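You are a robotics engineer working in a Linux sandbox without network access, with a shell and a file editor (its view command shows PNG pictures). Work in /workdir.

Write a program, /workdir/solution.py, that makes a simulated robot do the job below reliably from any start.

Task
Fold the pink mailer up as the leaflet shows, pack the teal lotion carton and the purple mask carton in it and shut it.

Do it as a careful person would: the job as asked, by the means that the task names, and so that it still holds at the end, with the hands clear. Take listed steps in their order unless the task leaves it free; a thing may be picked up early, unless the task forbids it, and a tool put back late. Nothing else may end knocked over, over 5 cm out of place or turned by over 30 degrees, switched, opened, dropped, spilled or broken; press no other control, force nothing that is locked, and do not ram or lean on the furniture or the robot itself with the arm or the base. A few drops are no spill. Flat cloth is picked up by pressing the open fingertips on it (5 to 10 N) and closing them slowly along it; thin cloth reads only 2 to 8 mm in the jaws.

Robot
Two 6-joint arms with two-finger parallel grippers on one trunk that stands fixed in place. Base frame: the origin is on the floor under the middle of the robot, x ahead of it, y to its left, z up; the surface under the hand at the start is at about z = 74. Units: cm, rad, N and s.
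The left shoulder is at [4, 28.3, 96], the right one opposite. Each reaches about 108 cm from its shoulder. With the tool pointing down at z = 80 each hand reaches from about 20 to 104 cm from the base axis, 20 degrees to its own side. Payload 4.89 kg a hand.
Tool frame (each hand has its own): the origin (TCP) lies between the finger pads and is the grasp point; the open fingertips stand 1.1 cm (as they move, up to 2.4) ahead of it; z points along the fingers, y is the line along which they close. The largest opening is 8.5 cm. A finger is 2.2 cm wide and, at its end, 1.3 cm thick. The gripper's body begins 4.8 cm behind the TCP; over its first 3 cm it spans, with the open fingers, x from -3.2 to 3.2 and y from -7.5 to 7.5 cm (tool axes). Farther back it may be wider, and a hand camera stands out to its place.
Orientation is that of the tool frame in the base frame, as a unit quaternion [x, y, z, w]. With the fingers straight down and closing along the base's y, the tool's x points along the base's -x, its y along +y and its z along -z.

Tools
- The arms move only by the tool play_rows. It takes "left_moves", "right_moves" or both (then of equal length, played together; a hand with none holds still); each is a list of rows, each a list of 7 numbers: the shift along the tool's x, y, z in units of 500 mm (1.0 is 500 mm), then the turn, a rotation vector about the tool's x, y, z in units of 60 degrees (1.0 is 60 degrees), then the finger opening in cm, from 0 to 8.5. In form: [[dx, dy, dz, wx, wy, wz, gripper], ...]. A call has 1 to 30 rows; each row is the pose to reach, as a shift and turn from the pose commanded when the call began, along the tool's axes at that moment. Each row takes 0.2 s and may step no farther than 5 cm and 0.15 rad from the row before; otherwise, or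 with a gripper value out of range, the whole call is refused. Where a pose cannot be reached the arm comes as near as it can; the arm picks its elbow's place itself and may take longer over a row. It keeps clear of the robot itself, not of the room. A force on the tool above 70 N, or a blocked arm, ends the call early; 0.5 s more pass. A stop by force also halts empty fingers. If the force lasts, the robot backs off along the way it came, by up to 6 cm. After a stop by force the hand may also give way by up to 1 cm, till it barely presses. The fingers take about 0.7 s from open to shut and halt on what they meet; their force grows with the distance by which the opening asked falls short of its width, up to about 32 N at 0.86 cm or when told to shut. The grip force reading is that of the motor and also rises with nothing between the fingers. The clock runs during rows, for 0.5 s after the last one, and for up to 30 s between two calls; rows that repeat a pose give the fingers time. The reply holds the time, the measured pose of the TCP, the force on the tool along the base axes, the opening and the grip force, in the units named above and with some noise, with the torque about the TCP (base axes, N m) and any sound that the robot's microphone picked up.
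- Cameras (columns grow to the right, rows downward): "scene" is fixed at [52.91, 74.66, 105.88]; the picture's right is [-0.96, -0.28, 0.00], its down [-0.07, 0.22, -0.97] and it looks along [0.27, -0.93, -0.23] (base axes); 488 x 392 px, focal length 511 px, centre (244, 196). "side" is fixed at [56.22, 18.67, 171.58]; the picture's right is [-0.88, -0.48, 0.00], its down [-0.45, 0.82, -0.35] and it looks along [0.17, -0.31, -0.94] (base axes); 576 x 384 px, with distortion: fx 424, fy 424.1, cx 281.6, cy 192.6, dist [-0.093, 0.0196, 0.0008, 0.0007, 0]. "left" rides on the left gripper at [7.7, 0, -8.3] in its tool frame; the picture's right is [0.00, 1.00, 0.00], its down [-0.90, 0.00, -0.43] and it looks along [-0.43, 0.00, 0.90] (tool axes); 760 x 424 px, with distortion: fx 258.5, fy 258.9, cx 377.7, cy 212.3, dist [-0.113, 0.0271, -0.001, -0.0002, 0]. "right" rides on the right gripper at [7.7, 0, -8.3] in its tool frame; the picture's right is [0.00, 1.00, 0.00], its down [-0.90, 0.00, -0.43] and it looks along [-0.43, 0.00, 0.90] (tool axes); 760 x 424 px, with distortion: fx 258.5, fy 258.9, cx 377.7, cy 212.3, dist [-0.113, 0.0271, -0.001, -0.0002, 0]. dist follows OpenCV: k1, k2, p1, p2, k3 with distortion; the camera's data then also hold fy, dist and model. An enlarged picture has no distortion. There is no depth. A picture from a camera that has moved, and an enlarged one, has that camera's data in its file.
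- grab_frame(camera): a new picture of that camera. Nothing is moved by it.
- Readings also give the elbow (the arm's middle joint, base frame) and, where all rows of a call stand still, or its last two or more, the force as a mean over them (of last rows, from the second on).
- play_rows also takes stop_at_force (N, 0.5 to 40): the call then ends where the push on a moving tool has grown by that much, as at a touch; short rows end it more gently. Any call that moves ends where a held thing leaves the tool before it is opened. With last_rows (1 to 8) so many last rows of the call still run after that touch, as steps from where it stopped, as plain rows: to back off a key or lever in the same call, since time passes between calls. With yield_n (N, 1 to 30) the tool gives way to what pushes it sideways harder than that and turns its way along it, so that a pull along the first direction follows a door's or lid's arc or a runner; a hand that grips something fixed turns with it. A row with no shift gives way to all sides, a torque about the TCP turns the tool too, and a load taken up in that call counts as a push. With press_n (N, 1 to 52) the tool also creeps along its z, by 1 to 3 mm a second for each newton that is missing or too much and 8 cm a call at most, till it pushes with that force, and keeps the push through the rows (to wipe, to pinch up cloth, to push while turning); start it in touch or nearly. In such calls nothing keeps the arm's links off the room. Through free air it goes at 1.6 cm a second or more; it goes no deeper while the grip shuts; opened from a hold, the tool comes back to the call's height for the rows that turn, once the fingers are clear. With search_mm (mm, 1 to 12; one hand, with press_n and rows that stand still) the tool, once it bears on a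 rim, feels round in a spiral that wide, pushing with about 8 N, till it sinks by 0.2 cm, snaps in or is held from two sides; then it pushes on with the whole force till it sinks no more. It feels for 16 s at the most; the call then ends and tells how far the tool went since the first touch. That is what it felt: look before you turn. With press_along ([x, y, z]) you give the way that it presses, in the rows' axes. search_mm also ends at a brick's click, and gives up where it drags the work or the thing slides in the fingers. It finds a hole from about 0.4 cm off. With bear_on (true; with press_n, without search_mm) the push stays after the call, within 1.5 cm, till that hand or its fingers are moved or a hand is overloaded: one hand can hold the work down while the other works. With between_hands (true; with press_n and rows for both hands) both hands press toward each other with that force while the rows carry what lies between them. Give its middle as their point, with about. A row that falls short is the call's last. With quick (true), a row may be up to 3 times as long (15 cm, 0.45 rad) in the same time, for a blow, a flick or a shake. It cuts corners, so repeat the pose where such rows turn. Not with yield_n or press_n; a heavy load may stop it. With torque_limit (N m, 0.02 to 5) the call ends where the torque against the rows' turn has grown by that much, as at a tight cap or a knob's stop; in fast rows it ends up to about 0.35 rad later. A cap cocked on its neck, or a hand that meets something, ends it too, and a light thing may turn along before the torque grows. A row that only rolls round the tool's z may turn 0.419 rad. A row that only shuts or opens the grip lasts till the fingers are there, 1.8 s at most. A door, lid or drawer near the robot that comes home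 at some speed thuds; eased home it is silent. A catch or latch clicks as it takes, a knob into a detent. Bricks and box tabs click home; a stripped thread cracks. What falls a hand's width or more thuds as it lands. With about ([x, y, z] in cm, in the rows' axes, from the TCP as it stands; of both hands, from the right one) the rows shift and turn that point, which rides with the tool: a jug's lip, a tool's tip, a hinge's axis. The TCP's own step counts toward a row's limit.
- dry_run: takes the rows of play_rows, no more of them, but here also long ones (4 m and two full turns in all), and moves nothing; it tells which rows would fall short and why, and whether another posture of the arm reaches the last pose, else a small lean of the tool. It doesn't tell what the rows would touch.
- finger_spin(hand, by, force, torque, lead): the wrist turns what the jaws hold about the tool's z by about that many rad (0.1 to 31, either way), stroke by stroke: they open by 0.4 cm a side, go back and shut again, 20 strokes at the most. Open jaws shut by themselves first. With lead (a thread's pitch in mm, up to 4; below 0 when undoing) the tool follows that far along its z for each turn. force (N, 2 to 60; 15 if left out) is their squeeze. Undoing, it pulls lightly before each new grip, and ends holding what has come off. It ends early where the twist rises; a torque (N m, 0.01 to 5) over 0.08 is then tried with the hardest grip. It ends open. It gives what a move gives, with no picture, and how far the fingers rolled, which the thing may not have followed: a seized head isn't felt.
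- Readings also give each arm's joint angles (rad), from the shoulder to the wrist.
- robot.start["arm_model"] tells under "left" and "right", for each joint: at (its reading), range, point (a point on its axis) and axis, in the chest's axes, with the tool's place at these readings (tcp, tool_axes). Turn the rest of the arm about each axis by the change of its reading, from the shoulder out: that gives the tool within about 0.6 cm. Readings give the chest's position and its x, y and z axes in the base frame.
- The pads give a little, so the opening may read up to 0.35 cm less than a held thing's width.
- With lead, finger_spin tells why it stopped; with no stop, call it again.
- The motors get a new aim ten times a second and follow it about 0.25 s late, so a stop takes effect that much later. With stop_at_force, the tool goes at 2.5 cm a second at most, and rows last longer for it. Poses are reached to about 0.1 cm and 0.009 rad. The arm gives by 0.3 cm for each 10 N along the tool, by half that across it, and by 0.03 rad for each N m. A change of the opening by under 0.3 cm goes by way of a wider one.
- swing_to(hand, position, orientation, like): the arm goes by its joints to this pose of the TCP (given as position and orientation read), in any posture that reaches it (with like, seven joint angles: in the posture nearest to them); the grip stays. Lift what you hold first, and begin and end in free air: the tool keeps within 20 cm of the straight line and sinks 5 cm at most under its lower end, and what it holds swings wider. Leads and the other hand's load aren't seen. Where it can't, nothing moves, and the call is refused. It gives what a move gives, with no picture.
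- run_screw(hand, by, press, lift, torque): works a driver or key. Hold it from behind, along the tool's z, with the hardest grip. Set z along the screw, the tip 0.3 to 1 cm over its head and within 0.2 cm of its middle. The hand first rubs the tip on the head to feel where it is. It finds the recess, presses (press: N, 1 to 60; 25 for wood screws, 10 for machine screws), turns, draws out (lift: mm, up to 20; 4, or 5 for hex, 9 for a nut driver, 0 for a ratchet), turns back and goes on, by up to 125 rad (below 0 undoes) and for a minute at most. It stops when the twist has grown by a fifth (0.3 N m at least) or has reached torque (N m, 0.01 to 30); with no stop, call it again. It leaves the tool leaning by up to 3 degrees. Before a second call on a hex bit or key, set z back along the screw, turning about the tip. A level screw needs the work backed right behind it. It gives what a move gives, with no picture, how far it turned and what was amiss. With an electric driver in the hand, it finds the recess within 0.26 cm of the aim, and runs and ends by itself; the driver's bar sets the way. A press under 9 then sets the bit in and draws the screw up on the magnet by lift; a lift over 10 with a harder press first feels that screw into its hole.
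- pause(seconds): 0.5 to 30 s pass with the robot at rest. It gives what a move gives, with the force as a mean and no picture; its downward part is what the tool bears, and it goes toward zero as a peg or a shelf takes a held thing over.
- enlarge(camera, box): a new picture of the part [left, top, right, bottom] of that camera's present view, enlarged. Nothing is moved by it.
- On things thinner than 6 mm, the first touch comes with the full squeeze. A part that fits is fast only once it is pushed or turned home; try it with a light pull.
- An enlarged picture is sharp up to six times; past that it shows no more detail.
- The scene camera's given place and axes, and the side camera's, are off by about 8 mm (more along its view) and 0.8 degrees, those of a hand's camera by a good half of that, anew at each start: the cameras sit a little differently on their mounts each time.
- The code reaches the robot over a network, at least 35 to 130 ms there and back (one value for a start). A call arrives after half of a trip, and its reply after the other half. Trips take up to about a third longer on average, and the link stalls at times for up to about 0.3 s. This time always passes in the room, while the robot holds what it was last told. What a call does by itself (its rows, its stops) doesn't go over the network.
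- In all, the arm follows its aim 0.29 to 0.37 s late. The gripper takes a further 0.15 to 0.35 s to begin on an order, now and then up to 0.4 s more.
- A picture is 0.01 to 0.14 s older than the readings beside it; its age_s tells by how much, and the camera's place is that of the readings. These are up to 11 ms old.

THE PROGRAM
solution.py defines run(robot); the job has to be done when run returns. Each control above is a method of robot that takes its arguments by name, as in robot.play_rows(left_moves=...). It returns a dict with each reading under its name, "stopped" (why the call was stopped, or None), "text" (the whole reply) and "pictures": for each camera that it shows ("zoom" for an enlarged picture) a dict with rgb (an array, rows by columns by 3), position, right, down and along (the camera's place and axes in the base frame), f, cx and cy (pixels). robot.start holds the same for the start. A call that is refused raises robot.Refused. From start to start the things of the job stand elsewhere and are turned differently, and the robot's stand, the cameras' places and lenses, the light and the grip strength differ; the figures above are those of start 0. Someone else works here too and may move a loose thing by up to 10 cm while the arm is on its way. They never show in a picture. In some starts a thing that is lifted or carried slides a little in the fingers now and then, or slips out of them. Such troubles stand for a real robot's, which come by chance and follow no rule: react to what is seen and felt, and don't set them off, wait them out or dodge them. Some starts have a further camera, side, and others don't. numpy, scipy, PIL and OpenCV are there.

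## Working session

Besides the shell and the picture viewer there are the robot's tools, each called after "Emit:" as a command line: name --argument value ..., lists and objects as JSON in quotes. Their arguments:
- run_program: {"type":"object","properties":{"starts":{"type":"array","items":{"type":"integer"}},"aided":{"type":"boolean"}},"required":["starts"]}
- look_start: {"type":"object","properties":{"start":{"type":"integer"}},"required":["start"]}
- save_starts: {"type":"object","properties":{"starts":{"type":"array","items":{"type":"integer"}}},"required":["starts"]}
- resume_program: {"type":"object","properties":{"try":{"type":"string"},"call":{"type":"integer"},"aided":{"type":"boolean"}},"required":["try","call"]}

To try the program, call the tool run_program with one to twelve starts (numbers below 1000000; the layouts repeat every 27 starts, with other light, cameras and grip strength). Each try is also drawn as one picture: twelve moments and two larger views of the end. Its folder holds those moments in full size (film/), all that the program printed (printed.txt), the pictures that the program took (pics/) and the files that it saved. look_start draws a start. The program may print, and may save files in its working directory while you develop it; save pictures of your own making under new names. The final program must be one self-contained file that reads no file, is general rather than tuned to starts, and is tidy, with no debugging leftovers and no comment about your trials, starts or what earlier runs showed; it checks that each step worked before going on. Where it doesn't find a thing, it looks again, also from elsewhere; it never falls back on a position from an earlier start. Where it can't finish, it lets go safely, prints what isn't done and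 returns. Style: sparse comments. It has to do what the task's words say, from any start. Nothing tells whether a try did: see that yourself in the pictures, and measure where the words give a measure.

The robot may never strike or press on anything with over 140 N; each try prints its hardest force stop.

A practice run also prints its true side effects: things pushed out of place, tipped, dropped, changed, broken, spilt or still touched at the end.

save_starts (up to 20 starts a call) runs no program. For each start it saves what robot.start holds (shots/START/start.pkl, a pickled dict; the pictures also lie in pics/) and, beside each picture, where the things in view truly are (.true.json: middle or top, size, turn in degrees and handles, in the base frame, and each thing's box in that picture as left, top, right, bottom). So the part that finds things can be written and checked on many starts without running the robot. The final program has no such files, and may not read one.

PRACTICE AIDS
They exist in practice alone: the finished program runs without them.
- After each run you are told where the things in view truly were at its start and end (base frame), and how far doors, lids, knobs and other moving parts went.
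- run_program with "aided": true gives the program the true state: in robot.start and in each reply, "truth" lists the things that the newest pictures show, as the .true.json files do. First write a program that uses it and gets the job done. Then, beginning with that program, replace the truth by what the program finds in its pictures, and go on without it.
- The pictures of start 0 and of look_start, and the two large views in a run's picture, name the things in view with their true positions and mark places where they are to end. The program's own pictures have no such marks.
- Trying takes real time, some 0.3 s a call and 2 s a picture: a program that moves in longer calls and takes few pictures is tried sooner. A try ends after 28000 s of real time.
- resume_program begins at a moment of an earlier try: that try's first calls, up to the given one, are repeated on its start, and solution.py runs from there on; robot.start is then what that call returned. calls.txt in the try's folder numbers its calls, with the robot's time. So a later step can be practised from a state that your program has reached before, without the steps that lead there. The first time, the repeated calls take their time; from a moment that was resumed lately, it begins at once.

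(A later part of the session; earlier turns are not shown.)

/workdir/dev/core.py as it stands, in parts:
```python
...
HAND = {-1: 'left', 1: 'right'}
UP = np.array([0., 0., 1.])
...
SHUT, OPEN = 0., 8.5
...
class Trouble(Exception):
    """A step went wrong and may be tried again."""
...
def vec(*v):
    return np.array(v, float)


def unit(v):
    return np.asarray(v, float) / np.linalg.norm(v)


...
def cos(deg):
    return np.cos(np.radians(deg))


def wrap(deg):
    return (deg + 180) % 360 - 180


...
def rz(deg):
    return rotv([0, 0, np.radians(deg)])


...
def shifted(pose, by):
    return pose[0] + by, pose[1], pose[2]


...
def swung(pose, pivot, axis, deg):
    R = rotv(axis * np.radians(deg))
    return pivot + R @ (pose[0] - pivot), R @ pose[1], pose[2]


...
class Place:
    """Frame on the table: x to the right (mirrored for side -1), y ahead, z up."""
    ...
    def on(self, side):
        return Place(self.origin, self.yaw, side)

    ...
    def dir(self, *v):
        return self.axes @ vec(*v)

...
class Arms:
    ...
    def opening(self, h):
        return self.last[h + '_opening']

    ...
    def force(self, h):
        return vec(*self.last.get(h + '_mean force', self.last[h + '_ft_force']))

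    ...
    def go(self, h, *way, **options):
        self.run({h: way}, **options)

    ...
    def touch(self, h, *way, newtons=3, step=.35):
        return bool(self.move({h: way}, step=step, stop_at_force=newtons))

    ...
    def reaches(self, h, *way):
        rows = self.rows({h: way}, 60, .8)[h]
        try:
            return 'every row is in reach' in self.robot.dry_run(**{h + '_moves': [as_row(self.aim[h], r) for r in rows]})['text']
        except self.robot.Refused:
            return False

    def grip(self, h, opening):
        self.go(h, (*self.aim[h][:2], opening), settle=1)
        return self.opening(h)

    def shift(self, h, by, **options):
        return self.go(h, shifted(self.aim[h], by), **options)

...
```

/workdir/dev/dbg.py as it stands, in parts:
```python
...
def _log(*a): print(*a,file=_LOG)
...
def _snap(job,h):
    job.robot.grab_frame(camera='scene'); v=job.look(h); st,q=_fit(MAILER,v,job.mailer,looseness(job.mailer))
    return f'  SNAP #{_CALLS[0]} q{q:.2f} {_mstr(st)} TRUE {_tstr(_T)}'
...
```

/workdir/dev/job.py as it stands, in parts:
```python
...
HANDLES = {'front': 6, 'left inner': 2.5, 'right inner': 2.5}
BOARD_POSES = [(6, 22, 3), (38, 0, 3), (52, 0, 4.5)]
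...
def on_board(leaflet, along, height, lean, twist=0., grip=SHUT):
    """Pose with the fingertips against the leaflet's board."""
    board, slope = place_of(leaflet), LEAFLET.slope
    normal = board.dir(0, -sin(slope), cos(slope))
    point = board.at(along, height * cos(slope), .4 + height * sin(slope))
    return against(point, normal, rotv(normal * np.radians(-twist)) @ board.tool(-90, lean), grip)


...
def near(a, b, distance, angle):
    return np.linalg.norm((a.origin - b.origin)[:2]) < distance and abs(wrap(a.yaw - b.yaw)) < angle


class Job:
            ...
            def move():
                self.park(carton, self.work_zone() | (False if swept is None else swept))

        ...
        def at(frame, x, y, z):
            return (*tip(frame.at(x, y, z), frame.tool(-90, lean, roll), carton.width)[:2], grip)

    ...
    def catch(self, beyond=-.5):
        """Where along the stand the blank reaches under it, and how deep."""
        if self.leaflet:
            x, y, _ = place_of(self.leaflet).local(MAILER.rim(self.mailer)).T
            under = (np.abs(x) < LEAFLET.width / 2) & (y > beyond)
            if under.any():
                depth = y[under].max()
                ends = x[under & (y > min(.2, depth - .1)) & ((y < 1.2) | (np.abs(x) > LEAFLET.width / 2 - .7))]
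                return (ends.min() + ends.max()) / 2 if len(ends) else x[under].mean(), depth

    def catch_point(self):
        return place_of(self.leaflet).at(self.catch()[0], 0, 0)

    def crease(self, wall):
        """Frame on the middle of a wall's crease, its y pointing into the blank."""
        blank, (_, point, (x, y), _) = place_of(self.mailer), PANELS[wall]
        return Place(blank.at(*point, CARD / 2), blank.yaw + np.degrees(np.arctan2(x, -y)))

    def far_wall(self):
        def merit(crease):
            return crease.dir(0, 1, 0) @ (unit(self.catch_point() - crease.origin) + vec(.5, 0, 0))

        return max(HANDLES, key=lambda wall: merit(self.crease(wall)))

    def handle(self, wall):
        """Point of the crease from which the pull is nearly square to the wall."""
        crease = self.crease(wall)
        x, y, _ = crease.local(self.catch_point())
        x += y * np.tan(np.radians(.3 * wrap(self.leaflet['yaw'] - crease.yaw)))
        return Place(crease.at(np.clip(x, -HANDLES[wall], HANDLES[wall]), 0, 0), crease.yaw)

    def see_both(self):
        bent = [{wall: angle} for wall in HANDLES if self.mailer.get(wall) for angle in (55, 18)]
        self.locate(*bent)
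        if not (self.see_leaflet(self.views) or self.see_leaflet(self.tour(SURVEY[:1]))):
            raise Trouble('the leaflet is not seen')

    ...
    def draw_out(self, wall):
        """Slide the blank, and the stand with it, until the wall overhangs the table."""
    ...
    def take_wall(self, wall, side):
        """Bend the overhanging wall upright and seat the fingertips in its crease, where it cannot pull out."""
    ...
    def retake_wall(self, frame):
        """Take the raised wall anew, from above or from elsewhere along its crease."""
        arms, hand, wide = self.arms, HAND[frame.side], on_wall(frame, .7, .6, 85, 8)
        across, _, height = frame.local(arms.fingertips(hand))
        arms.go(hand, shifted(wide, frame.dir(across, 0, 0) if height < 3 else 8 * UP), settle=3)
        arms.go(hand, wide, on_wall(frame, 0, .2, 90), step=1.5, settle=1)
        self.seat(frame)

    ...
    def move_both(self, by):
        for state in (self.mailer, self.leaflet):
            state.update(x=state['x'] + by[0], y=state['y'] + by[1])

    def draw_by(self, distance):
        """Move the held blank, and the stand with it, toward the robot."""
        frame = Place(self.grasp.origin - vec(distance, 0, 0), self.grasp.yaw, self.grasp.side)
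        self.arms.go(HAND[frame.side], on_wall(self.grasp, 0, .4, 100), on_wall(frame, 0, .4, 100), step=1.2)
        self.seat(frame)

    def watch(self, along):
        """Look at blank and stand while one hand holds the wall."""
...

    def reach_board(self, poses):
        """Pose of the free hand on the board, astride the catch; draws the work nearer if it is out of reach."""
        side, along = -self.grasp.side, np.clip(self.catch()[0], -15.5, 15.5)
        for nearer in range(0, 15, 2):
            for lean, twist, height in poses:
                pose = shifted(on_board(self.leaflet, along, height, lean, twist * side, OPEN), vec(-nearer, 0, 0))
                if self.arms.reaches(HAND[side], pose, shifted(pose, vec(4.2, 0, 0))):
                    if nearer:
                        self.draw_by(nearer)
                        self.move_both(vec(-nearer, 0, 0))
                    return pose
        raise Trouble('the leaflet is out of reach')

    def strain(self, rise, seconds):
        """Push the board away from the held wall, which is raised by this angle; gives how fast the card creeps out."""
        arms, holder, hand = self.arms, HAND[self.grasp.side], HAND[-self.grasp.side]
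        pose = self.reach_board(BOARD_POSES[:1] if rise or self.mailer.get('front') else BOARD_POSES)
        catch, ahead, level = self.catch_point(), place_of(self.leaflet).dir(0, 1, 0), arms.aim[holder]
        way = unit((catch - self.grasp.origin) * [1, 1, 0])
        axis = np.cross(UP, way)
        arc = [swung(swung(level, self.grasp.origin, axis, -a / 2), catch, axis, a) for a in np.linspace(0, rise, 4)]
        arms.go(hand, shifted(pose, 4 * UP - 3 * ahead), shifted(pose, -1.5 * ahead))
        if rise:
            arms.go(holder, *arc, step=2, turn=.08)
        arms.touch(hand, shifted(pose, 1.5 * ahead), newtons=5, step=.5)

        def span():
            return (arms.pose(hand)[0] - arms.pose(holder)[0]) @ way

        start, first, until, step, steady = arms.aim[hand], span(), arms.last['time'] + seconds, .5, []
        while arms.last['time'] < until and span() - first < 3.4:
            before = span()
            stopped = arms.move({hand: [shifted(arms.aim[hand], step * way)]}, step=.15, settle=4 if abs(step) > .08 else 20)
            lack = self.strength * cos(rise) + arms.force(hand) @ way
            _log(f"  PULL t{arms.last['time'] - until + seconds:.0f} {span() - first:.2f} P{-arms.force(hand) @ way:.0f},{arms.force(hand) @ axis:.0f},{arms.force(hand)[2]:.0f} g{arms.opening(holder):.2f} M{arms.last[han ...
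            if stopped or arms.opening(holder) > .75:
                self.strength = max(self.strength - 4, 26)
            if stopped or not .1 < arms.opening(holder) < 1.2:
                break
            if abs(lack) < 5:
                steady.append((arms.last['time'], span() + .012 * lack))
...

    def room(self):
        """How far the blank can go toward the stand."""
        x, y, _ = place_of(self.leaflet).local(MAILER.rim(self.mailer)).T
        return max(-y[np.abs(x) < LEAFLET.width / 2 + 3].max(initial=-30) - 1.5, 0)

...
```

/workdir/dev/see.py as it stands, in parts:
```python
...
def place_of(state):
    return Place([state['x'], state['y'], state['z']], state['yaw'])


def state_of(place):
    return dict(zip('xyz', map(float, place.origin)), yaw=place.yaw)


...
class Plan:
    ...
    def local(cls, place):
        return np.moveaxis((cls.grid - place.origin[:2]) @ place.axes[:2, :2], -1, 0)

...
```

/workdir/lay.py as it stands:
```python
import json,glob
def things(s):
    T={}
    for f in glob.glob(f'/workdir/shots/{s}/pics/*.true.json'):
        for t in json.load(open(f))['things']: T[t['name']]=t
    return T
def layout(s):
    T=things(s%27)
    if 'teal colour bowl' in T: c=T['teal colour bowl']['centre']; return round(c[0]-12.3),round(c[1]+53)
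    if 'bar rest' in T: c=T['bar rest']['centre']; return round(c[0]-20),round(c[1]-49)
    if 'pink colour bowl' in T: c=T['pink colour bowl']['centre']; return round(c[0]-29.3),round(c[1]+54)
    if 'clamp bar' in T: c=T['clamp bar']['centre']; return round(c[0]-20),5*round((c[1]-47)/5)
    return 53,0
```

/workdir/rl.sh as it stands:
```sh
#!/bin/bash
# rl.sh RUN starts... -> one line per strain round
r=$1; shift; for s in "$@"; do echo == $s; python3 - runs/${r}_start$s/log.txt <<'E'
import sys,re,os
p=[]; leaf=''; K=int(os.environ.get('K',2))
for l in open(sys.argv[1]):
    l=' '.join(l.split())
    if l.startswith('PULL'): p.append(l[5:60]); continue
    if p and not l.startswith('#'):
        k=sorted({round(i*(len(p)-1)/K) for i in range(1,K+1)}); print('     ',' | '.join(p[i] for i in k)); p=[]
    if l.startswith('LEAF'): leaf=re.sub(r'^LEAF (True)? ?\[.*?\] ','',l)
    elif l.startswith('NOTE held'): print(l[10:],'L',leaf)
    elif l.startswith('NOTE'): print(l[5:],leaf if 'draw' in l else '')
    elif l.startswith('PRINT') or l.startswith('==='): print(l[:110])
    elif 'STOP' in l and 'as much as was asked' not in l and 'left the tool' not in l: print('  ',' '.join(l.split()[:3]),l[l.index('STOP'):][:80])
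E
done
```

```bash
cd /workdir && for s in 0 4 14; do echo == 057 $s; grep -E "PULL|LEAF|NOTE" runs/057_start$s/log.txt | cut -c1-330 | tail -7; done; K=4 ./rl.sh 060 0 6 4 14 | cut -c1-230 | awk '/^==/{n=0} n++<12' | grep -v "^===\|^draw"
```

```text
== 057 0
  NOTE stop -3.0 -3.0 [84.12  5.24 78.46] [-0.85 -0.52  0.  ]
  NOTE touched -0.3
  NOTE wanted 44.0
  NOTE released 63.2,-59 F58
  NOTE ironed [-1.91  0.14  9.9 ] 62.1,-60 
  LEAF True [0.99] [86.24 11.82] -93.8  [9.6 2.6]
  NOTE after 62.1,-61 F17
== 057 4
  NOTE stop -6.1 -6.1 [ 87.38 -11.18  78.46] [-0.96  0.27  0.  ]
  NOTE touched -1.3
  NOTE wanted 38.080000000000005
  NOTE released 72.0,0 li49
  NOTE ironed [-0.11 -0.34  3.73] 71.3,0 li48
  LEAF True [0.89] [92.52 -15.57] -66.3  [-8.3  5.2]
  NOTE after 71.6,2 li48
== 057 14
  NOTE stop 1.6 1.6 [94.84  9.22 78.46] [-0.9   0.43  0.  ]
  NOTE touched -1.7
  NOTE wanted 50
  NOTE released 81.1,162 ri48
  NOTE ironed [0.36 0.1  5.74] 80.9,162 ri47
  LEAF True [0.99] [99.00 9.97] -111.0  [2.1 3.6]
  NOTE after 81.1,161 ri47
== 0
right t 95 [-0.3 0.1 0.3] skew 1 [ 0. 28. -0.1] L [88.82 -1.02] -85.3 [-3.9 3.7]
      t35 0.26 A50,0 g0.58 M0.1 B16 | t66 0.30 A50,-0 g0.58 M0.1 B16 | t91 0.30 A50,-1 g0.58 M-0.0 B16 | t121 0.33 A50,-0 g0.58 M-0.0 B17
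right t 229 [-0.3 1.1 0.3] skew 0 [ 0. 26.9 -0.1] L [84.20 0.22] -88.8 [-3.1 4.7]
      t35 1.57 A49,0 g0.60 M0.0 B18 | t66 1.65 A50,-0 g0.60 M0.1 B18 | t91 1.67 A50,-0 g0.60 M0.0 B19 | t121 1.68 A49,-0 g0.60 M0.0 B19
right t 363 [-0.3 1.2 0.3] skew 0 [ 0. 26.7 -0.1] L [84.14 -0.44] -89.0 [-2.9 5. ]
      t35 1.58 A50,0 g0.58 M-0.0 B18 | t66 1.68 A50,-0 g0.58 M-0.1 B18 | t91 1.69 A50,-0 g0.58 M-0.0 B19 | t121 1.71 A50,-0 g0.58 M0.0 B19
right t 498 [-0.2 1. 0.3] skew 0 [ 0. 26.7 -0.1] L [84.57 -0.50] -88.6 [-2.9 5. ]
== 6
left t 74 [5.1 0.3 0.3] skew 29 [-3.4 29.3 -0.1] L [84.41 1.14] -77.3 [7.4 3.3]
      t15 0.78 A22,6 g0.29 M0.4 B10 | t20 1.32 A29,8 g0.29 M0.0 B13 | t25 1.74 A30,8 g0.29 M-0.1 B14 | t35 6.04 A6,3 g0.32 M-0.1 B3
PRINT free the blank from the leaflet: the blank and the stand are not both seen
PRINT fold the back wall up: could not free the blank from the leaflet
left t 164 [2. 0.2 0.3] skew 39 [-7.2 27. -0.1] L [84.52 -3.08] -60.9 [-1.5 2.9]
      t15 1.35 A20,8 g0.31 M0.4 B14 | t20 1.67 A22,10 g0.31 M0.3 B15 | t25 2.22 A29,12 g0.27 M0.3 B19 | t35 5.01 A26,12 g0.31 M0.2 B17
PRINT free the blank from the leaflet: the blank and the stand are not both seen
== 4
   #14 t27 slide:1156 STOP stopped in row 5 (right hand): the force on the tool passed its limit at 70
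left t 73 [-0.6 -0.1 0.3] skew 20 [ 0.1 33.1 -0.1] L [87.69 -16.91] -86.1 [-5.4 5.3]
      t15 1.07 A29,2 g0.34 M0.2 B20 | t20 1.85 A36,3 g0.45 M0.2 B25 | t25 4.18 A23,3 g0.43 M0.6 B16 | t35 5.81 A37,3 g1.25 M0.6 B28
PRINT free the blank from the leaflet: the blank and the stand are not both seen
PRINT fold the back wall up: could not free the blank from the leaflet
left t 172 [-0.3 -0.3 0.3] skew 27 [ 0.2 33.8 -0.1] L [90.57 -15.02] -74.3 [-5.9 5.1]
      t10 0.58 A20,2 g0.34 M0.2 B14 | t15 0.60 A23,2 g0.34 M0.2 B16 | t25 3.45 A15,3 g0.46 M0.3 B11 | t30 5.83 A20,3 g0.46 M0.4 B16
== 14
left t 74 [-0.9 -0.3 0.3] skew 16 [ 0.1 32.7 -0.1] L [95.18 9.01] -99.6 [1.9 5.5]
      t10 1.14 A12,1 g0.31 M0.6 B9 | t15 1.75 A19,1 g0.31 M0.3 B14 | t26 3.96 A16,2 g0.32 M-0.1 B13 | t30 5.35 A25,2 g0.32 M0.4 B20
left t 122 [-0.8 0.9 0.3] skew 25 [ 0.1 34.4 -0.1] L [77.19 16.99] -85.7 [2.5 4.4]
      t15 2.89 A17,3 g0.42 M0.5 B12 | t20 3.42 A21,2 g0.42 M0.5 B15 | t25 4.00 A21,2 g0.42 M0.4 B15 | t35 7.47 A13,3 g0.54 M0.3 B9
PRINT free the blank from the leaflet: the blank and the stand are not both seen
PRINT fold the back wall up: the mailer is not found in the shape expected
PRINT Stopped: the mailer is not found in the shape expected. Not done: fold the back wall up.
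```

```bash
cd /workdir && for s in 4 14; do echo == 057 $s; awk '/NOTE touched/{p=1} p' runs/057_start$s/log.txt | cut -c1-260 | head -16; done; for s in 4 14; do echo == 061 $s; grep -E "PULL|NOTE held|SNAP" runs/061_start$s/log.txt | head -28 | cut -c1-110| sed 's/^ *//; s/PULL //' | tr '\n' '|' ; echo; done
```

```text
== 057 4
  NOTE touched -1.3
  NOTE wanted 38.080000000000005
#40 t78 _pull:1575 l[55.5 -0.3 77.3] lF[12. -3. -0.]g0.30 rF[-10.   2.   3.]g0.00 | [69.5, -6.9, 74.3] -14 t1 rfe=1 lo=2 rt=6 lt=10 ri=-3 li=86   
#41 t81 _pull:1577  lF[18. -4. -0.]g0.30 rF[-17.   3.   5.]g0.00 | [69.4, -6.8, 74.3] -14 t1 rfe=1 lo=2 rt=5 lt=9 ri=-2 li=86   
#42 t83 _pull:1575 l[54.9 -0.1 77.5] lF[26. -6. -1.]g0.29 rF[-24.   4.   7.]g0.00 | [69.0, -6.7, 74.4] -14 t1 rfe=1 lo=2 rt=4 lt=8 ri=-1 li=86   
#43 t86 _pull:1577  lF[30. -6. -1.]g0.34 rF[-29.   5.   8.]g0.00 | [68.9, -6.7, 74.4] -14 t1 rfe=1 lo=2 rt=4 lt=8 ri=-1 li=86   
#44 t88 _pull:1575 l[54.6  0.  77.6] lF[34. -8. -1.]g0.28 rF[-32.   6.   9.]g0.00 | [68.7, -6.6, 74.4] -14 t2 rfe=1 lo=1 rt=4 lt=8 li=86   
#45 t91 _pull:1577  lF[32. -8. -1.]g0.48 rF[-32.   6.  13.]g0.00 | [67.8, -6.1, 74.5] -13 t1 rfe=1 lt=5 ri=1 li=88   
#46 t93 _pull:1575 l[53.1  0.4 77.6] lF[34. -8. -1.]g0.31 rF[-34.   7.  18.]g0.00 | [67.4, -5.9, 74.5] -12 t1 lt=5 ri=2 li=90   
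#47 t96 _pull:1577  lF[35. -8. -1.]g0.31 rF[-36.   8.  19.]g0.00 | [67.2, -5.8, 74.5] -12 t1 lt=5 ri=2 li=89   
#48 t98 _pull:1575 l[52.7  0.5 77.6] lF[36. -9. -1.]g0.46 rF[-37.   9.  20.]g0.00 | [67.1, -5.7, 74.5] -12 t1 rt=1 lt=5 ri=2 li=89   
#49 t100 _pull:1577  lF[35. -8. -1.]g0.38 rF[-37.   9.  20.]g0.00 | [67.0, -5.7, 74.5] -12 t1 lo=1 rt=1 lt=5 ri=2 li=88   
#50 t103 _pull:1575 l[52.6  0.6 77.6] lF[36. -8. -1.]g0.48 rF[-38.   9.  20.]g0.00 | [67.0, -5.7, 74.5] -12 t1 rt=1 lt=5 ri=2 li=88   
#51 t107 _pull:1577  lF[36. -8. -1.]g0.41 rF[-37.   9.  20.]g0.00 | [67.0, -5.7, 74.5] -11 t1 lo=1 lt=6 ri=2 li=88   
#52 t110 _pull:1575 l[52.6  0.6 77.6] lF[36. -8. -1.]g0.49 rF[-38.   9.  20.]g0.00 | [67.0, -5.6, 74.5] -11 t1 lo=1 rt=1 lt=5 ri=2 li=88   
#53 t118 _pull:1577  lF[36. -8. -1.]g0.42 rF[-38.   8.  21.]g0.00 | [66.9, -5.6, 74.5] -10 t1 lo=1 lt=6 ri=2 li=88   
== 057 14
  NOTE touched -1.7
  NOTE wanted 50
#41 t78 _pull:1575 l[65.5 25.3 77.1] lF[11. -5.  1.]g0.32 rF[-10.   4.   4.]g0.00 | [77.7, 15.3, 74.3] 155 t1 lbe=1 rt=9 lt=8 ri=88 li=-4   
#42 t81 _pull:1577  lF[16. -7.  0.]g0.32 rF[-15.   6.   5.]g0.00 | [77.5, 15.4, 74.3] 155 t1 lbe=1 ro=2 rt=8 lt=10 ri=88 li=-5   
#43 t83 _pull:1575 l[64.8 25.7 77.2] lF[ 24. -11.  -0.]g0.32 rF[-22.   8.   6.]g0.00 | [77.1, 15.7, 74.3] 155 t1 lbe=1 ro=2 rt=7 lt=8 ri=88 li=-4   
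#44 t86 _pull:1577  lF[ 27. -12.  -0.]g0.32 rF[-26.  10.   7.]g0.00 | [76.9, 15.8, 74.3] 156 t1 lbe=1 ro=2 rt=7 lt=7 ri=88 li=-3   
#45 t88 _pull:1575 l[64.1 26.  77.4] lF[ 35. -15.  -1.]g0.30 rF[-33.  12.   8.]g0.00 | [76.5, 16.1, 74.4] 156 t1 lbe=1 ro=1 rt=7 lt=5 ri=87 li=-1   
#46 t91 _pull:1577  lF[ 38. -16.  -1.]g0.30 rF[-37.  14.   9.]g0.00 | [76.3, 16.2, 74.4] 156 t1 lbe=1 ro=1 rt=7 ri=87 li=1   
#47 t93 _pull:1575 l[62.4 26.8 77.4] lF[ 34. -16.  -1.]g0.35 rF[-34.  15.  14.]g0.00 | [75.0, 17.2, 74.4] 157 t1 lbe=1 ro=1 rt=6 ri=88 li=1   
#48 t96 _pull:1577  lF[ 38. -18.  -1.]g0.35 rF[-39.  18.  18.]g0.00 | [73.8, 17.8, 74.4] 158 t1 lbe=1 rt=4 ri=89 li=2   
#49 t99 _pull:1575 l[60.6 27.8 77.4] lF[ 40. -19.  -1.]g0.35 rF[-41.  18.  21.]g0.00 | [73.3, 18.2, 74.4] 158 t1 rt=4 lt=1 ri=89 li=2   
#50 t102 _pull:1577  lF[ 42. -19.  -1.]g0.32 rF[-43.  20.  22.]g0.00 | [72.8, 18.4, 74.4] 159 t1 rt=5 ri=88 li=2   
#51 t104 _pull:1575 l[59.8 28.1 77.5] lF[ 43. -20.  -1.]g0.45 rF[-44.  21.  22.]g0.00 | [72.6, 18.5, 74.4] 159 t1 rt=4 lt=1 ri=88 li=2   
#52 t107 _pull:1577  lF[ 43. -20.  -1.]g0.29 rF[-43.  22.  23.]g0.00 | [72.5, 18.6, 74.5] 159 t1 rt=5 lt=1 ri=88 li=2   
#53 t109 _pull:1575 l[59.6 28.2 77.5] lF[ 44. -20.  -1.]g0.43 rF[-45.  21.  23.]g0.00 | [72.4, 18.6, 74.5] 159 t1 rt=5 lt=1 ri=87 li=2   
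#54 t114 _pull:1577  lF[ 45. -20.  -1.]g0.43 rF[-46.  21.  24.]g0.00 | [72.4, 18.5, 74.5] 160 t1 rt=5 lt=1 ri=88 li=2   
== 061 4
NOTE held left t 80 [56. -5.] [ 1.6 -0.1] skew 21 [ 0.1 33.1] rise 0 str 46|t2 0.11 P5,-1,3 g0.31 M-0.2 A1 |t5 0.25 P13,-1,4 g0.31 M-0.1 A1 |t7 0.44 P22,-2,6 g0.31 M0.1 A0 |t10 0.55 P27,-4,8 g0.31 M0.4 A-0 |t13 0.71 P35,-6,8 g0.28 M0.6 A-0 |t15 1.31 P33,-2,11 g0.33 M0.5 A-0 |t17 1.87 P34,-3,10 g0.33 M0.4 A-0 |t19 2.14 P37,-2,13 g0.37 M0.3 A-0 |t22 2.35 P42,-2,13 g0.31 M0.5 A-1 |t23 2.56 P42,-2,13 g0.36 M0.6 A-1 |t25 2.71 P41,-2,13 g0.36 M0.8 A-1 |t27 2.93 P43,-3,16 g0.31 M0.6 A-1 |t29 3.12 P43,-1,15 g0.29 M0.9 A-1 |t31 4.37 P27,-5,12 g0.35 M0.9 A-0 |SNAP #59 q0.92 [73.03 -6.23] -12.8 li=100 TRUE [72.6, -6.0, 74.3] -13 t1 lo=2 lt=6 ri=2 li=89|NOTE held left t 121 [56. -5.] [ 3.  -0.6] skew 27 [-1.5 35.1] rise 0 str 46|t2 0.07 P9,-1,5 g0.29 M0.2 A0 |t5 0.11 P17,-1,6 g0.29 M0.1 A-0 |t7 0.26 P24,-1,10 g0.33 M0.1 A-0 |t9 0.53 P31,-1,10 g0.33 M0.2 A-1 |t12 0.90 P35,-2,11 g0.33 M-0.1 A-1 |t14 1.18 P40,-2,13 g0.39 M0.6 A-1 |t16 1.37 P40,-2,14 g0.30 M0.5 A-1 |t20 1.28 P27,-1,15 g0.28 M0.4 A-1 |t23 1.39 P34,-1,15 g0.25 M0.5 A-1 |t25 1.58 P41,-2,17 g0.27 M0.6 A-2 |t27 1.77 P42,-2,16 g0.27 M0.7 A-2 |
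== 061 14
NOTE held left t 76 [66. 20.] [ 2.2 -0.2] skew 14 [ 0.1 32.6] rise 0 str 46|t2 0.06 P5,-1,4 g0.30 M-0.1 A1 |t5 0.28 P11,-2,5 g0.30 M0.0 A1 |t7 0.48 P19,-3,8 g0.30 M0.2 A0 |t9 0.61 P25,-3,9 g0.30 M0.5 A0 |t12 0.76 P32,-6,11 g0.30 M0.6 A-0 |t14 0.85 P37,-7,13 g0.31 M0.8 A-0 |t16 0.95 P41,-7,12 g0.25 M1.0 A-0 |t18 1.26 P41,-5,12 g0.27 M0.4 A-0 |t21 1.77 P37,-1,13 g0.31 M0.5 A-1 |t23 2.18 P38,-1,12 g0.32 M0.2 A-0 |t25 2.55 P40,-1,14 g0.33 M0.3 A-0 |t27 2.85 P42,-1,15 g0.26 M0.2 A-1 |t29 3.07 P43,-2,15 g0.26 M0.2 A-0 |t31 3.22 P43,-2,14 g0.26 M0.2 A-1 |t33 3.32 P43,-2,15 g0.25 M0.4 A-1 |t35 3.43 P44,-1,15 g0.29 M0.3 A-1 |SNAP #76 q0.09 [73.10 16.13] 158.3 ri=100 TRUE [74.1, 15.6, 74.4] 154 t1 ro=1 rt=8 ri=86 li=2 lw=1|NOTE held left t 127 [58. 20.] [ 3.1 -0. ] skew 21 [ 0.1 35. ] rise 0 str 46|t2 -0.03 P8,-1,2 g0.29 M0.4 A1 |t5 0.10 P15,-1,4 g0.29 M0.6 A1 |t7 0.18 P21,-1,6 g0.31 M0.5 A1 |t10 0.41 P27,-2,8 g0.28 M0.5 A-0 |t12 0.68 P32,-2,10 g0.23 M0.5 A-1 |t14 1.01 P36,-2,11 g0.23 M0.7 A-0 |t16 1.23 P38,-3,12 g0.34 M0.6 A-1 |t19 1.47 P39,-3,13 g0.25 M0.5 A-0 |t21 1.80 P40,-2,12 g0.28 M0.5 A-1 |
```

```bash
cd /workdir && grep -n "wanted" dev/x9.py | cut -c1-200; for s in 0 4 13 14 17; do grep "NOTE wanted" runs/057_start$s/log.txt 2>/dev/null | head -1; done; grep -n "strength" dev/job.py | cut -c1-140; cat t18.py | cut -c1-200; sed -n 249,304p dev/job.py; grep -v "^#" runs/061_start17/log.txt | cut -c1-150 | head -30
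```

```text
61:    wanted, start = min(1.6 * arms.last[hand + '_grasp_force'], 50), arms.aim[hand]
62:    _log('  NOTE wanted', wanted)
66:        why = arms.move({hand: [arms.aim[hand]]}, settle=7, press_n=min(wanted, 20 + 12 * len(out)), press_along=direction, bear_on=True)
  NOTE wanted 44.0
  NOTE wanted 38.080000000000005
  NOTE wanted 31.200000000000003
  NOTE wanted 50
  NOTE wanted 50
62:        self.top, self.cartons, self.strength = 74., {}, 46
496:            lack = self.strength * cos(rise) + arms.force(hand) @ way
499:                self.strength = max(self.strength - 4, 26)
531:            _log('  NOTE held', HAND[side], 't', round(arms.last['time']), self.grasp.origin[:2].round(), self.crease(wall).local(self.g
__name__='x'; exec(open('clr.py').read())
from lay import things,layout
import pickle; L=pickle.load(open('leaflets.pkl','rb'))
A=ARM; _s=open('t16.py').read(); exec(_s[_s.index('def solve'):_s.index('def anchor')])
for s in (0,4,6,13,14,17,18,22,23):
    T=things(s); m=T['pink mailer']; j=job(); j.top=74; j.edge=layout(s)[0]
    j.mailer=dict(x=m['centre'][0],y=m['centre'][1],z=74,yaw=m['yaw']); j.leaflet=dict(L[s]); j.home=dict(L[s]); j.leaflet['z']=j.home['z']=74
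    wall=j.far_wall(); along=j.catch()[0]; sf=j.shortfall(wall)
    try: way,tr,_=j.plan_stroke(place_of(j.mailer),Place(place_of(j.mailer).origin-vec(1.1*sf+3,0,0),j.mailer['yaw']),3); got=way[0].origin[0]-way[-1].origin[0]; pts=[place_of(j.mailer).local(t[0])[:2
    except Trouble: got=pts=None
    j.move_both(vec(j.edge+2.5-j.handle(wall).origin[0],0,0)); h=j.handle(wall)
    side=1 if .8*place_of(j.leaflet).at(along,-14,0)[1]>h.origin[1] else -1
    w=unit((j.catch_point()-h.origin)*[1,1,0])
    print(s,wall,'short %.1f got'%sf,got and round(got,1),pts,'anchor',HAND[side],h.origin[:2],'catch',j.catch_point()[:2],'slant wall %.0f board %.0f'%tuple(np.degrees(np.arcsin(w@q.dir(1,0,0))) for 
    a=solve(HAND[side],on_wall(h.on(side),0,0,100))
    for lean,tw,ht in BOARD_POSES:
        p=on_board(j.leaflet,np.clip(along,-15.5,15.5),ht,lean,-tw*side,OPEN); b=solve(HAND[-side],p); c=solve(HAND[-side],shifted(p,vec(5,0,0)))
        print('%.0f%s'%(gap(a[2],b[2]),'!' if c[0]>.1 else ''),end=' ')
    print('| home',*['%.1f'%solve(HAND[k],on_board(j.home,13*k,4.5,45))[0] for k in HAND])
        return hand, lean

    def work_zone(self):
        """Table cells over which the blank and the fingers will pass."""
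        x, y = Plan.x - self.edge, Plan.y - self.spot.origin[1]
        zone = (np.abs(y) < 36) & (x < 12) | (np.hypot(x - 9.5, y) < 24.5)
        blank = place_of(self.mailer)
        for _ in range(8):
            way = self.plan_stroke(blank, self.reversed)[0]
            for blank in way:
                zone |= Plan.cover(MAILER, state_of(blank))
            if near(blank, self.reversed, 1, 2):
                break
        return zone

    def park(self, carton, zone):
        arms, state = self.arms, self.cartons[carton]
        room = np.minimum(Plan.distance(zone) - 1.5, Plan.distance(self.clutter) - 5.5)
        if self.leaflet:
            x, y = Plan.local(place_of(self.leaflet))
            room = np.minimum(room, np.maximum(np.abs(x) - LEAFLET.width / 2, -y) - 10)
        for other in set(self.cartons) - {carton}:
            room = np.minimum(room, Plan.distance(Plan.cover(other, self.cartons[other])) - 4)
        spots = [{**state, 'x': self.edge + x, 'y': y, 'yaw': 0} for x in range(12, 27, 2) for y in range(-58, 59, 2)]
        spots.sort(key=lambda s: np.hypot(s['x'] - state['x'], s['y'] - state['y']) - 30 * min(room[Plan.cover(carton, s)].min(), 0))
        hand, lean = self.pick(carton, (carton.lean, 20, 30))
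        spot = next((s for s in spots[:12] if arms.reaches(hand, self.grasp_pose(carton, s, 0, min(lean, carton.lean)))), spots[0])
        pose = (*self.grasp_pose(carton, spot, 0, lean)[:2], arms.aim[hand][2])
        arms.go(hand, shifted(pose, 3.5 * UP), shifted(pose, 1.5 * UP), step=2.5, carrying=True)
        arms.touch(hand, pose)
        self.cartons[carton], self.taken = spot, None
        arms.grip(hand, carton.width + 2)
        arms.shift(hand, 14 * UP)

    def clear_way(self, swept=None):
        """Move aside each carton in the swept cells; without them, each that is in the way or too far off for packing."""
        for carton in self.cartons:
            def clear():
                state = self.cartons[carton]
                if swept is not None:
                    return not swept[Plan.cover(carton, state)].any()
                return (Plan.distance(self.work_zone())[Plan.cover(carton, state)].min() > .5
                        and self.choose_grasp(carton, state, [carton.lean]))

            def move():
                self.park(carton, self.work_zone() | (False if swept is None else swept))

            def moved():
                self.locate()
                self.see_leaflet(self.views)
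                self.find_carton(carton, self.views)
                return clear()

            if not clear():
                self.persist(f'move the {carton.name} aside', move, moved, 4)

=== step 0 find the things after call 0
  LEAF True [0.88] [95.21 -0.27] -102.6  [-12.7   7.8]
  SEE teal True q[0.0, 0.79] [70.14 39.92] 86.3 TRUE [70.0, 39.8, 74.9] -93.0
  SEE purple True q[0.0, 0.79] [67.28 -12.86] 132.9 TRUE [67.3, -12.7, 74.9] -46.0
  SURVEY [0.0, 0.79] [78.97 14.37] -81.3  edge 58.1 centre 7.0 [-0.24 -0.07 -0.18  0.   -0.    0.  ] [ 0.03  0.09 -0.45  0.01  0.   -0.  ]
=== step 1 fold the back wall up after call 9
  SEE teal True q[0.8] [69.89 39.89] 87.1 TRUE [70.0, 39.8, 74.9] -93.0
  SEE True n2 q[0.83] 0.2s [78.92 14.44] -81.3  
   TRUE [79.0, 14.4, 74.3] -81 t1 L=-1
  LEAF True [0.88] [95.19 -0.38] -102.7  [-12.7   7.6]
  SEE teal True q[0.87] [75.75 41.82] 0.7 TRUE [76.0, 42.0, 74.9] -180.0
  SEE purple True q[0.88] [67.48 -12.92] 133.5 TRUE [67.3, -12.7, 74.9] -46.0
  SEE True n2 q[0.82] 0.2s [78.93 14.46] -81.3  
   TRUE [79.0, 14.4, 74.3] -81 t1 L=-1
  LEAF True [0.9] [95.21 -0.38] -102.6  [-12.7   7.6]
  SEE purple True q[0.85] [69.77 -12.18] 0.1 TRUE [69.8, -12.1, 74.9] -1.0
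  SEE purple True q[0.87] [70.02 -12.11] -0.5 TRUE [69.8, -12.1, 74.9] -1.0
  SEE True n2 q[0.82] 0.1s [78.92 14.47] -81.3  
   TRUE [79.0, 14.4, 74.3] -81 t1 L=-1
  LEAF True [0.9] [95.20 -0.38] -102.6  [-12.7   7.6]
  SEE purple True q[0.84] [69.98 -11.92] 0.7 TRUE [69.9, -11.9, 74.9] 0.0
  SEE purple True q[0.87] [70.19 -11.86] 0.0 TRUE [69.9, -11.9, 74.9] 0.0
  SEE True n2 q[0.82] 0.1s [78.93 14.49] -81.3  
   TRUE [79.0, 14.5, 74.3] -81 t1 L=-1
  LEAF True [0.89] [95.22 -0.39] -102.5  [-12.8   7.7]
  SEE purple True q[0.81] [69.78 -12.08] 0.6 TRUE [69.9, -12.0, 74.9] 0.0
  SEE purple True q[0.87] [70.12 -12.02] 0.0 TRUE [69.9, -12.0, 74.9] 0.0
  SEE True n2 q[0.81] 0.1s [78.91 14.51] -81.3  
   TRUE [79.0, 14.5, 74.3] -81 t1 L=-1
  LEAF True [0.89] [95.20 -0.41] -102.6  [-12.8   7.6]
```

```bash
cd /workdir && cp dev/job.py dev/job_v61.py && python3 - <<'E'
import re
s=open('dev/job.py').read()
def sub(a,b,n=1):
    global s
    assert s.count(a)>=1,a
    s=s.replace(a,b,n)
sub("""                return (ends.min() + ends.max()) / 2 if len(ends) else x[under].mean(), depth
""","""                middle = (ends.min() + ends.max()) / 2 if len(ends) else x[under].mean()
                return np.clip(x[under][y[under].argmax()], middle - 2, middle + 2), depth
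""")
a=s.index("        crease = self.crease(wall)\n        x, y, _ = crease.local(self.catch_point())"); b=s.index("    def see_both")
s=s[:a]+'''        crease, half = self.crease(wall), HANDLES[wall]
        x, y, _ = crease.local(self.catch_point())
        slant = np.tan(np.radians(.3 * wrap(self.leaflet['yaw'] - crease.yaw)))
        low, high = (-half, half - 3.5) if slant > 0 else (3.5 - half, half)
        return Place(crease.at(np.clip(x + y * slant, low, high), 0, 0), crease.yaw)

'''+s[b:]
a=s.index("    def reach_board"); b=s.index("    def room(self)")
s=s[:a]+'''    def reach_board(self, poses):
        """Pose of the free hand on the board, astride the catch; first moves the work to where that is in reach."""
        side, along = -self.grasp.side, np.clip(self.catch()[0], -15.5, 15.5)
        for nearer in np.arange(min(self.grasp.origin[0] - self.edge - 1.5, 0), 15, 2):
            for lean, twist, height in poses:
                pose = shifted(on_board(self.leaflet, along, height, lean, twist * side, OPEN), vec(-nearer, 0, 0))
                if self.arms.reaches(HAND[side], pose, shifted(pose, vec(4.8, 0, 0))):
                    if nearer:
                        self.draw_by(nearer)
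                        self.move_both(vec(-nearer, 0, 0))
                    return pose
        raise Trouble('the leaflet is out of reach')

    def strain(self, rise):
        """Push the board away from the held wall, which is raised by this angle and swung to and fro about the catch."""
        arms, holder, hand = self.arms, HAND[self.grasp.side], HAND[-self.grasp.side]
        pose = self.reach_board(BOARD_POSES[:1] if rise > 15 or self.mailer.get('front') else BOARD_POSES)
        catch, ahead, level, grasp = self.catch_point(), place_of(self.leaflet).dir(0, 1, 0), arms.aim[holder], self.grasp
        way = unit((catch - grasp.origin) * [1, 1, 0])
        axis, slant = np.cross(UP, way), np.degrees(np.arcsin(np.cross(way, ahead)[2]))
        middle = np.clip(slant - np.clip(slant, -12, 12), -6, 6)
        line, strength = rz(middle) @ way, min(self.strength * arms.last[holder + '_grasp_force'], 52)

        def holding(lift, swing, drawn=0.):
            pose = shifted(swung(level, grasp.origin, axis, -lift / 2), -drawn * way)
            return swung(swung(pose, catch, axis, lift), catch, UP, swing)

        arms.go(hand, shifted(pose, 4 * UP - 3 * ahead), shifted(pose, -1.5 * ahead))
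        arms.go(holder, *[holding(rise * t, 0) for t in (.3, .6, 1)], step=2, turn=.08)
        arms.touch(hand, shifted(pose, 1.5 * ahead), newtons=5, step=.5)
        start, swing, gone, step, slack = arms.aim[hand], 0, 0, .03 * strength, 0
        first, limit = start[0] @ line, self.catch()[1] + 8
        for goal in [0] + [middle + 8, middle - 8] * 10:
            gone += step
            drawn, sweep, swing = max(gone - 4, 0), np.linspace(swing, goal, 5)[1:], goal
            stopped = arms.move({holder: [holding(rise, a, drawn) for a in sweep], hand: [shifted(start, (gone - drawn) * line)]}, step=2.5, settle=2)
            push = -arms.force(hand) @ line
            _log(f"  PULL {goal:.0f} {gone - push / 16:.1f} P{push:.0f},{arms.force(hand) @ axis:.0f},{arms.force(hand)[2]:.0f} g{arms.opening(holder):.2f} M{arms.last[hand + '_moment'][2]:.1f} A{arms.force(holder)[2]:.0f}", stopped or '')
            if arms.opening(holder) > .8:
                self.strength, strength = max(self.strength - .1, 1.3), strength * .93
            slack = slack + 1 if push < 5 else 0
            if stopped or not .1 < arms.opening(holder) < 1.3 or slack > 2 or gone > limit:
                break
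            step = np.clip(.04 * (strength * cos(rise) - push), -.5, 1)
        _log(_snap(self, holder))
        pushed = arms.pose(hand)[0] @ line - first
        arms.go(hand, shifted(arms.aim[hand], -3 * line), step=.8)
        arms.go(hand, shifted(arms.aim[hand], 4 * UP - 3 * ahead))
        arms.go(holder, *[holding(rise * t, middle, drawn) for t in (1, .6, .3, 0)], step=2, turn=.08)
        self.grasp = Place(catch + rz(middle) @ (grasp.origin - drawn * way - catch), grasp.yaw + middle, grasp.side)
        blank = place_of(self.mailer)
        self.mailer.update(state_of(Place(self.grasp.at(*grasp.local(blank.origin)), blank.yaw + middle)))
        self.leaflet.update(state_of(Place(place_of(self.leaflet).origin + pushed * line, self.leaflet['yaw'])))

    def pull_free(self):
        """One hand holds the blank by the wall opposite the catch while the other pushes the stand off it."""
        arms, wall = self.arms, next((wall for wall in HANDLES if self.mailer.get(wall)), self.far_wall())
        raised = self.mailer.get(wall, 0) > 35
        if not raised:
            self.draw_out(wall)
        if not self.catch():
            return
        along, rise, depths = self.catch()[0], 12, []
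        side = 1 if .8 * place_of(self.leaflet).at(along, -14, 0)[1] > self.handle(wall).origin[1] else -1
        if raised:
            self.retake_wall(self.handle(wall).on(side))
            self.mailer[wall] = 100
        else:
            self.take_wall(wall, side)
        while True:
            self.watch(along)
            _log('  NOTE held', HAND[side], 't', round(arms.last['time']), self.grasp.origin[:2].round(), self.crease(wall).local(self.grasp.origin)[:2].round(1), 'skew', round(wrap(self.leaflet['yaw'] - self.crease(wall).yaw)), self.catch() and self.crease(wall).local(self.catch_point())[:2].round(1), 'rise', rise, 'grip', arms.last[HAND[side] + '_grasp_force'])
            if not self.catch() or len(depths) > 6 and self.catch()[1] > depths[-6] - .4:
                break
            along, depth = self.catch()
            if depths and depth > depths[-1] - .4:
                rise = rise + 10 if rise < 30 else 12
            depths.append(depth)
            if not near(self.handle(wall), self.grasp, 2, 7) or not .15 < arms.opening(HAND[side]) < .6:
                self.retake_wall(self.handle(wall).on(side))
                _log('  NOTE regrip')
            self.strain(rise)
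        if self.grasp.origin[0] < self.edge + 1:
            self.draw_by(-min(self.edge + 2.5 - self.grasp.origin[0], 30 if self.catch() else self.room()))
        arms.grip(HAND[side], 8)
        arms.shift(HAND[side], 12 * UP)

'''+s[b:]
sub("self.top, self.cartons, self.strength = 74., {}, 46","self.top, self.cartons, self.strength = 74., {}, 1.75")
open('dev/job.py','w').write(s)
E
sed -n '/def plan_stroke/,/def bring_to_edge/p' dev/job.py; sed -n '/def persist/,/def grasps/p' dev/job.py; grep -n "def state_of" -A3 dev/see.py; grep -n "class Plan" -A8 dev/see.py; sed -n '/def steps/,$p' dev/job.py; sed -n '/def raise_wall/,/def fold_ears/p' dev/job.py
```

```text
    def plan_stroke(self, blank, goal, haste=1):
        """Largest part of the way to the goal that two fingertips pressed on the blank can slide it."""
        start, end, turn = blank.at(*MIDDLE), goal.at(*MIDDLE), wrap(goal.yaw - blank.yaw)
        if np.linalg.norm(end - start) > 5 and abs(turn) > 15:
            turn = 0.
        best = None
        for part in np.linspace(1, .1, 10):
            if abs(turn * part) > 62:
                continue
            way = []
            for t in np.linspace(0, part, 9):
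                yaw = blank.yaw + turn * t
                way.append(Place(start + (end - start) * t - rz(yaw) @ MIDDLE, yaw))
            tracks = [np.array([w.at(x, y, CARD) for w in way]) for x, y in PRESS_POINTS]
            tracks = [t for t in tracks if t[:, 0].min() > self.edge + 2.5 and t[:, 0].max() < max(self.edge + 30, 86)]
            for a in [t for t in tracks if all(within_reach(-1, p) for p in t)]:
                for b in [t for t in tracks if all(within_reach(1, p) for p in t)]:
                    span = np.linalg.norm(a[0] - b[0])
                    score = part ** haste * min(span, 34) ** 1.5 + .01 * span
                    if (a - b)[:, 1].min() > 15 and (best is None or score > best[0]):
                        best = score, way, (a, b), turn * part
        if best is None:
            raise Trouble('the blank is out of reach')
        return best[1:]

    def slide(self, goal, caught=False):
        arms, blank = self.arms, place_of(self.mailer)
        way, tracks, turn = self.plan_stroke(blank, goal, 3 if caught else 1)
        ways = []
        for side, track in zip(HAND, tracks):
            rolls = np.linspace(-turn / 2, turn / 2, len(track)) * side
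            ways.append([against(p, UP, self.spot.on(side).tool(-45, 24, r)) for p, r in zip(track, rolls)])
        arms.both(*([shifted(w[0], 11 * UP)] for w in ways), settle=2)
        if not caught:
            self.confirm()
        arms.both(*([shifted(w[0], 2.5 * UP)] for w in ways), step=2.5)
        if arms.move({h: [shifted(w[0], .6 * UP)] for h, w in zip(HANDS, ways)}, step=1, stop_at_force=5):
            raise Trouble('something lies on the blank')
        if not (arms.move({h: [shifted(w[0], -.75 * UP)] for h, w in zip(HANDS, ways)}, step=.4, settle=1)
                or arms.move({h: [shifted(p, -.75 * UP) for p in w[1:]] for h, w in zip(HANDS, ways)}, step=.8, settle=1)):
            self.mailer.update(state_of(way[-1]))
        arms.run({h: [shifted(arms.aim[h], rise * UP) for rise in (.75, 1.5, 2.8, 11)] for h in HANDS})

    def bring_to_edge(self):
    def persist(self, what, step, done, tries=3):
        for _ in range(tries):
            try:
                step()
            except Trouble as trouble:
                print(f'{what}: {trouble}')
                self.retreat()
            if done():
                return
        raise Defeat(f'could not {what}')

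    # Cartons

    def grasps(self, carton, state, leans):
117:def state_of(place):
118-    return dict(zip('xyz', map(float, place.origin)), yaw=place.yaw)
119-
120-
299:class Plan:
300-    """Map of the table in half-centimetre cells."""
301-    grid = np.stack(np.meshgrid(np.arange(40, 115, .5), np.arange(-75, 75, .5)), -1)
302-    x, y = grid[..., 0], grid[..., 1]
303-
304-    @classmethod
305-    def cells(cls, points):
306-        return (points[..., :2] - cls.grid[0, 0]) * 2
307-
    def steps(self):
        yield 'find the things', self.survey
        for wall in ('back', 'front'):
            yield f'fold the {wall} wall up', lambda: self.raise_wall(wall)
        for side in (1, -1):
            yield f'fold the {HAND[side]} ears in', lambda: self.turn_ears_in(side)
        for side in (-1, 1):
            yield f'lock the {HAND[side]} side wall', lambda: self.lock_side(side)
        for carton in (TEAL, PURPLE):
            yield f'pack the {carton.name}', lambda: self.pack(carton)
        for side in (1, -1):
            yield f'fold the {HAND[side]} wing in', lambda: self.turn_wing_in(side)
        yield 'shut the lid', self.close


def run(robot):
    job = Job(robot)
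    steps = job.steps()
    for what, step in steps:
        try:
            step()
        except (Trouble, Defeat, robot.Refused) as trouble:
            print(f'Stopped: {trouble}. Not done: ' + ', '.join([what] + [later for later, _ in steps]) + '.')
            job.retreat()
            return
    print('The mailer is folded, packed and shut.')
    def raise_wall(self, wall):
        def fold():
            if wall == 'front':
                self.put_in_place(.7, 4)
            elif not self.mailer.get(wall):
                self.bring_to_edge()
            self.fold_wall(wall)

        def upright():
            ears = {f'{h} {wall} ear': -12 for h in HANDS}
            self.locate(*[{wall: a, **ears} for a in (88, 70, 45)], {wall: 0, **dict.fromkeys(ears, 0)})
            return self.mailer[wall] > 80

        self.persist(f'fold the {wall} wall up', fold, upright)

    def fold_ears(self, frame):
```

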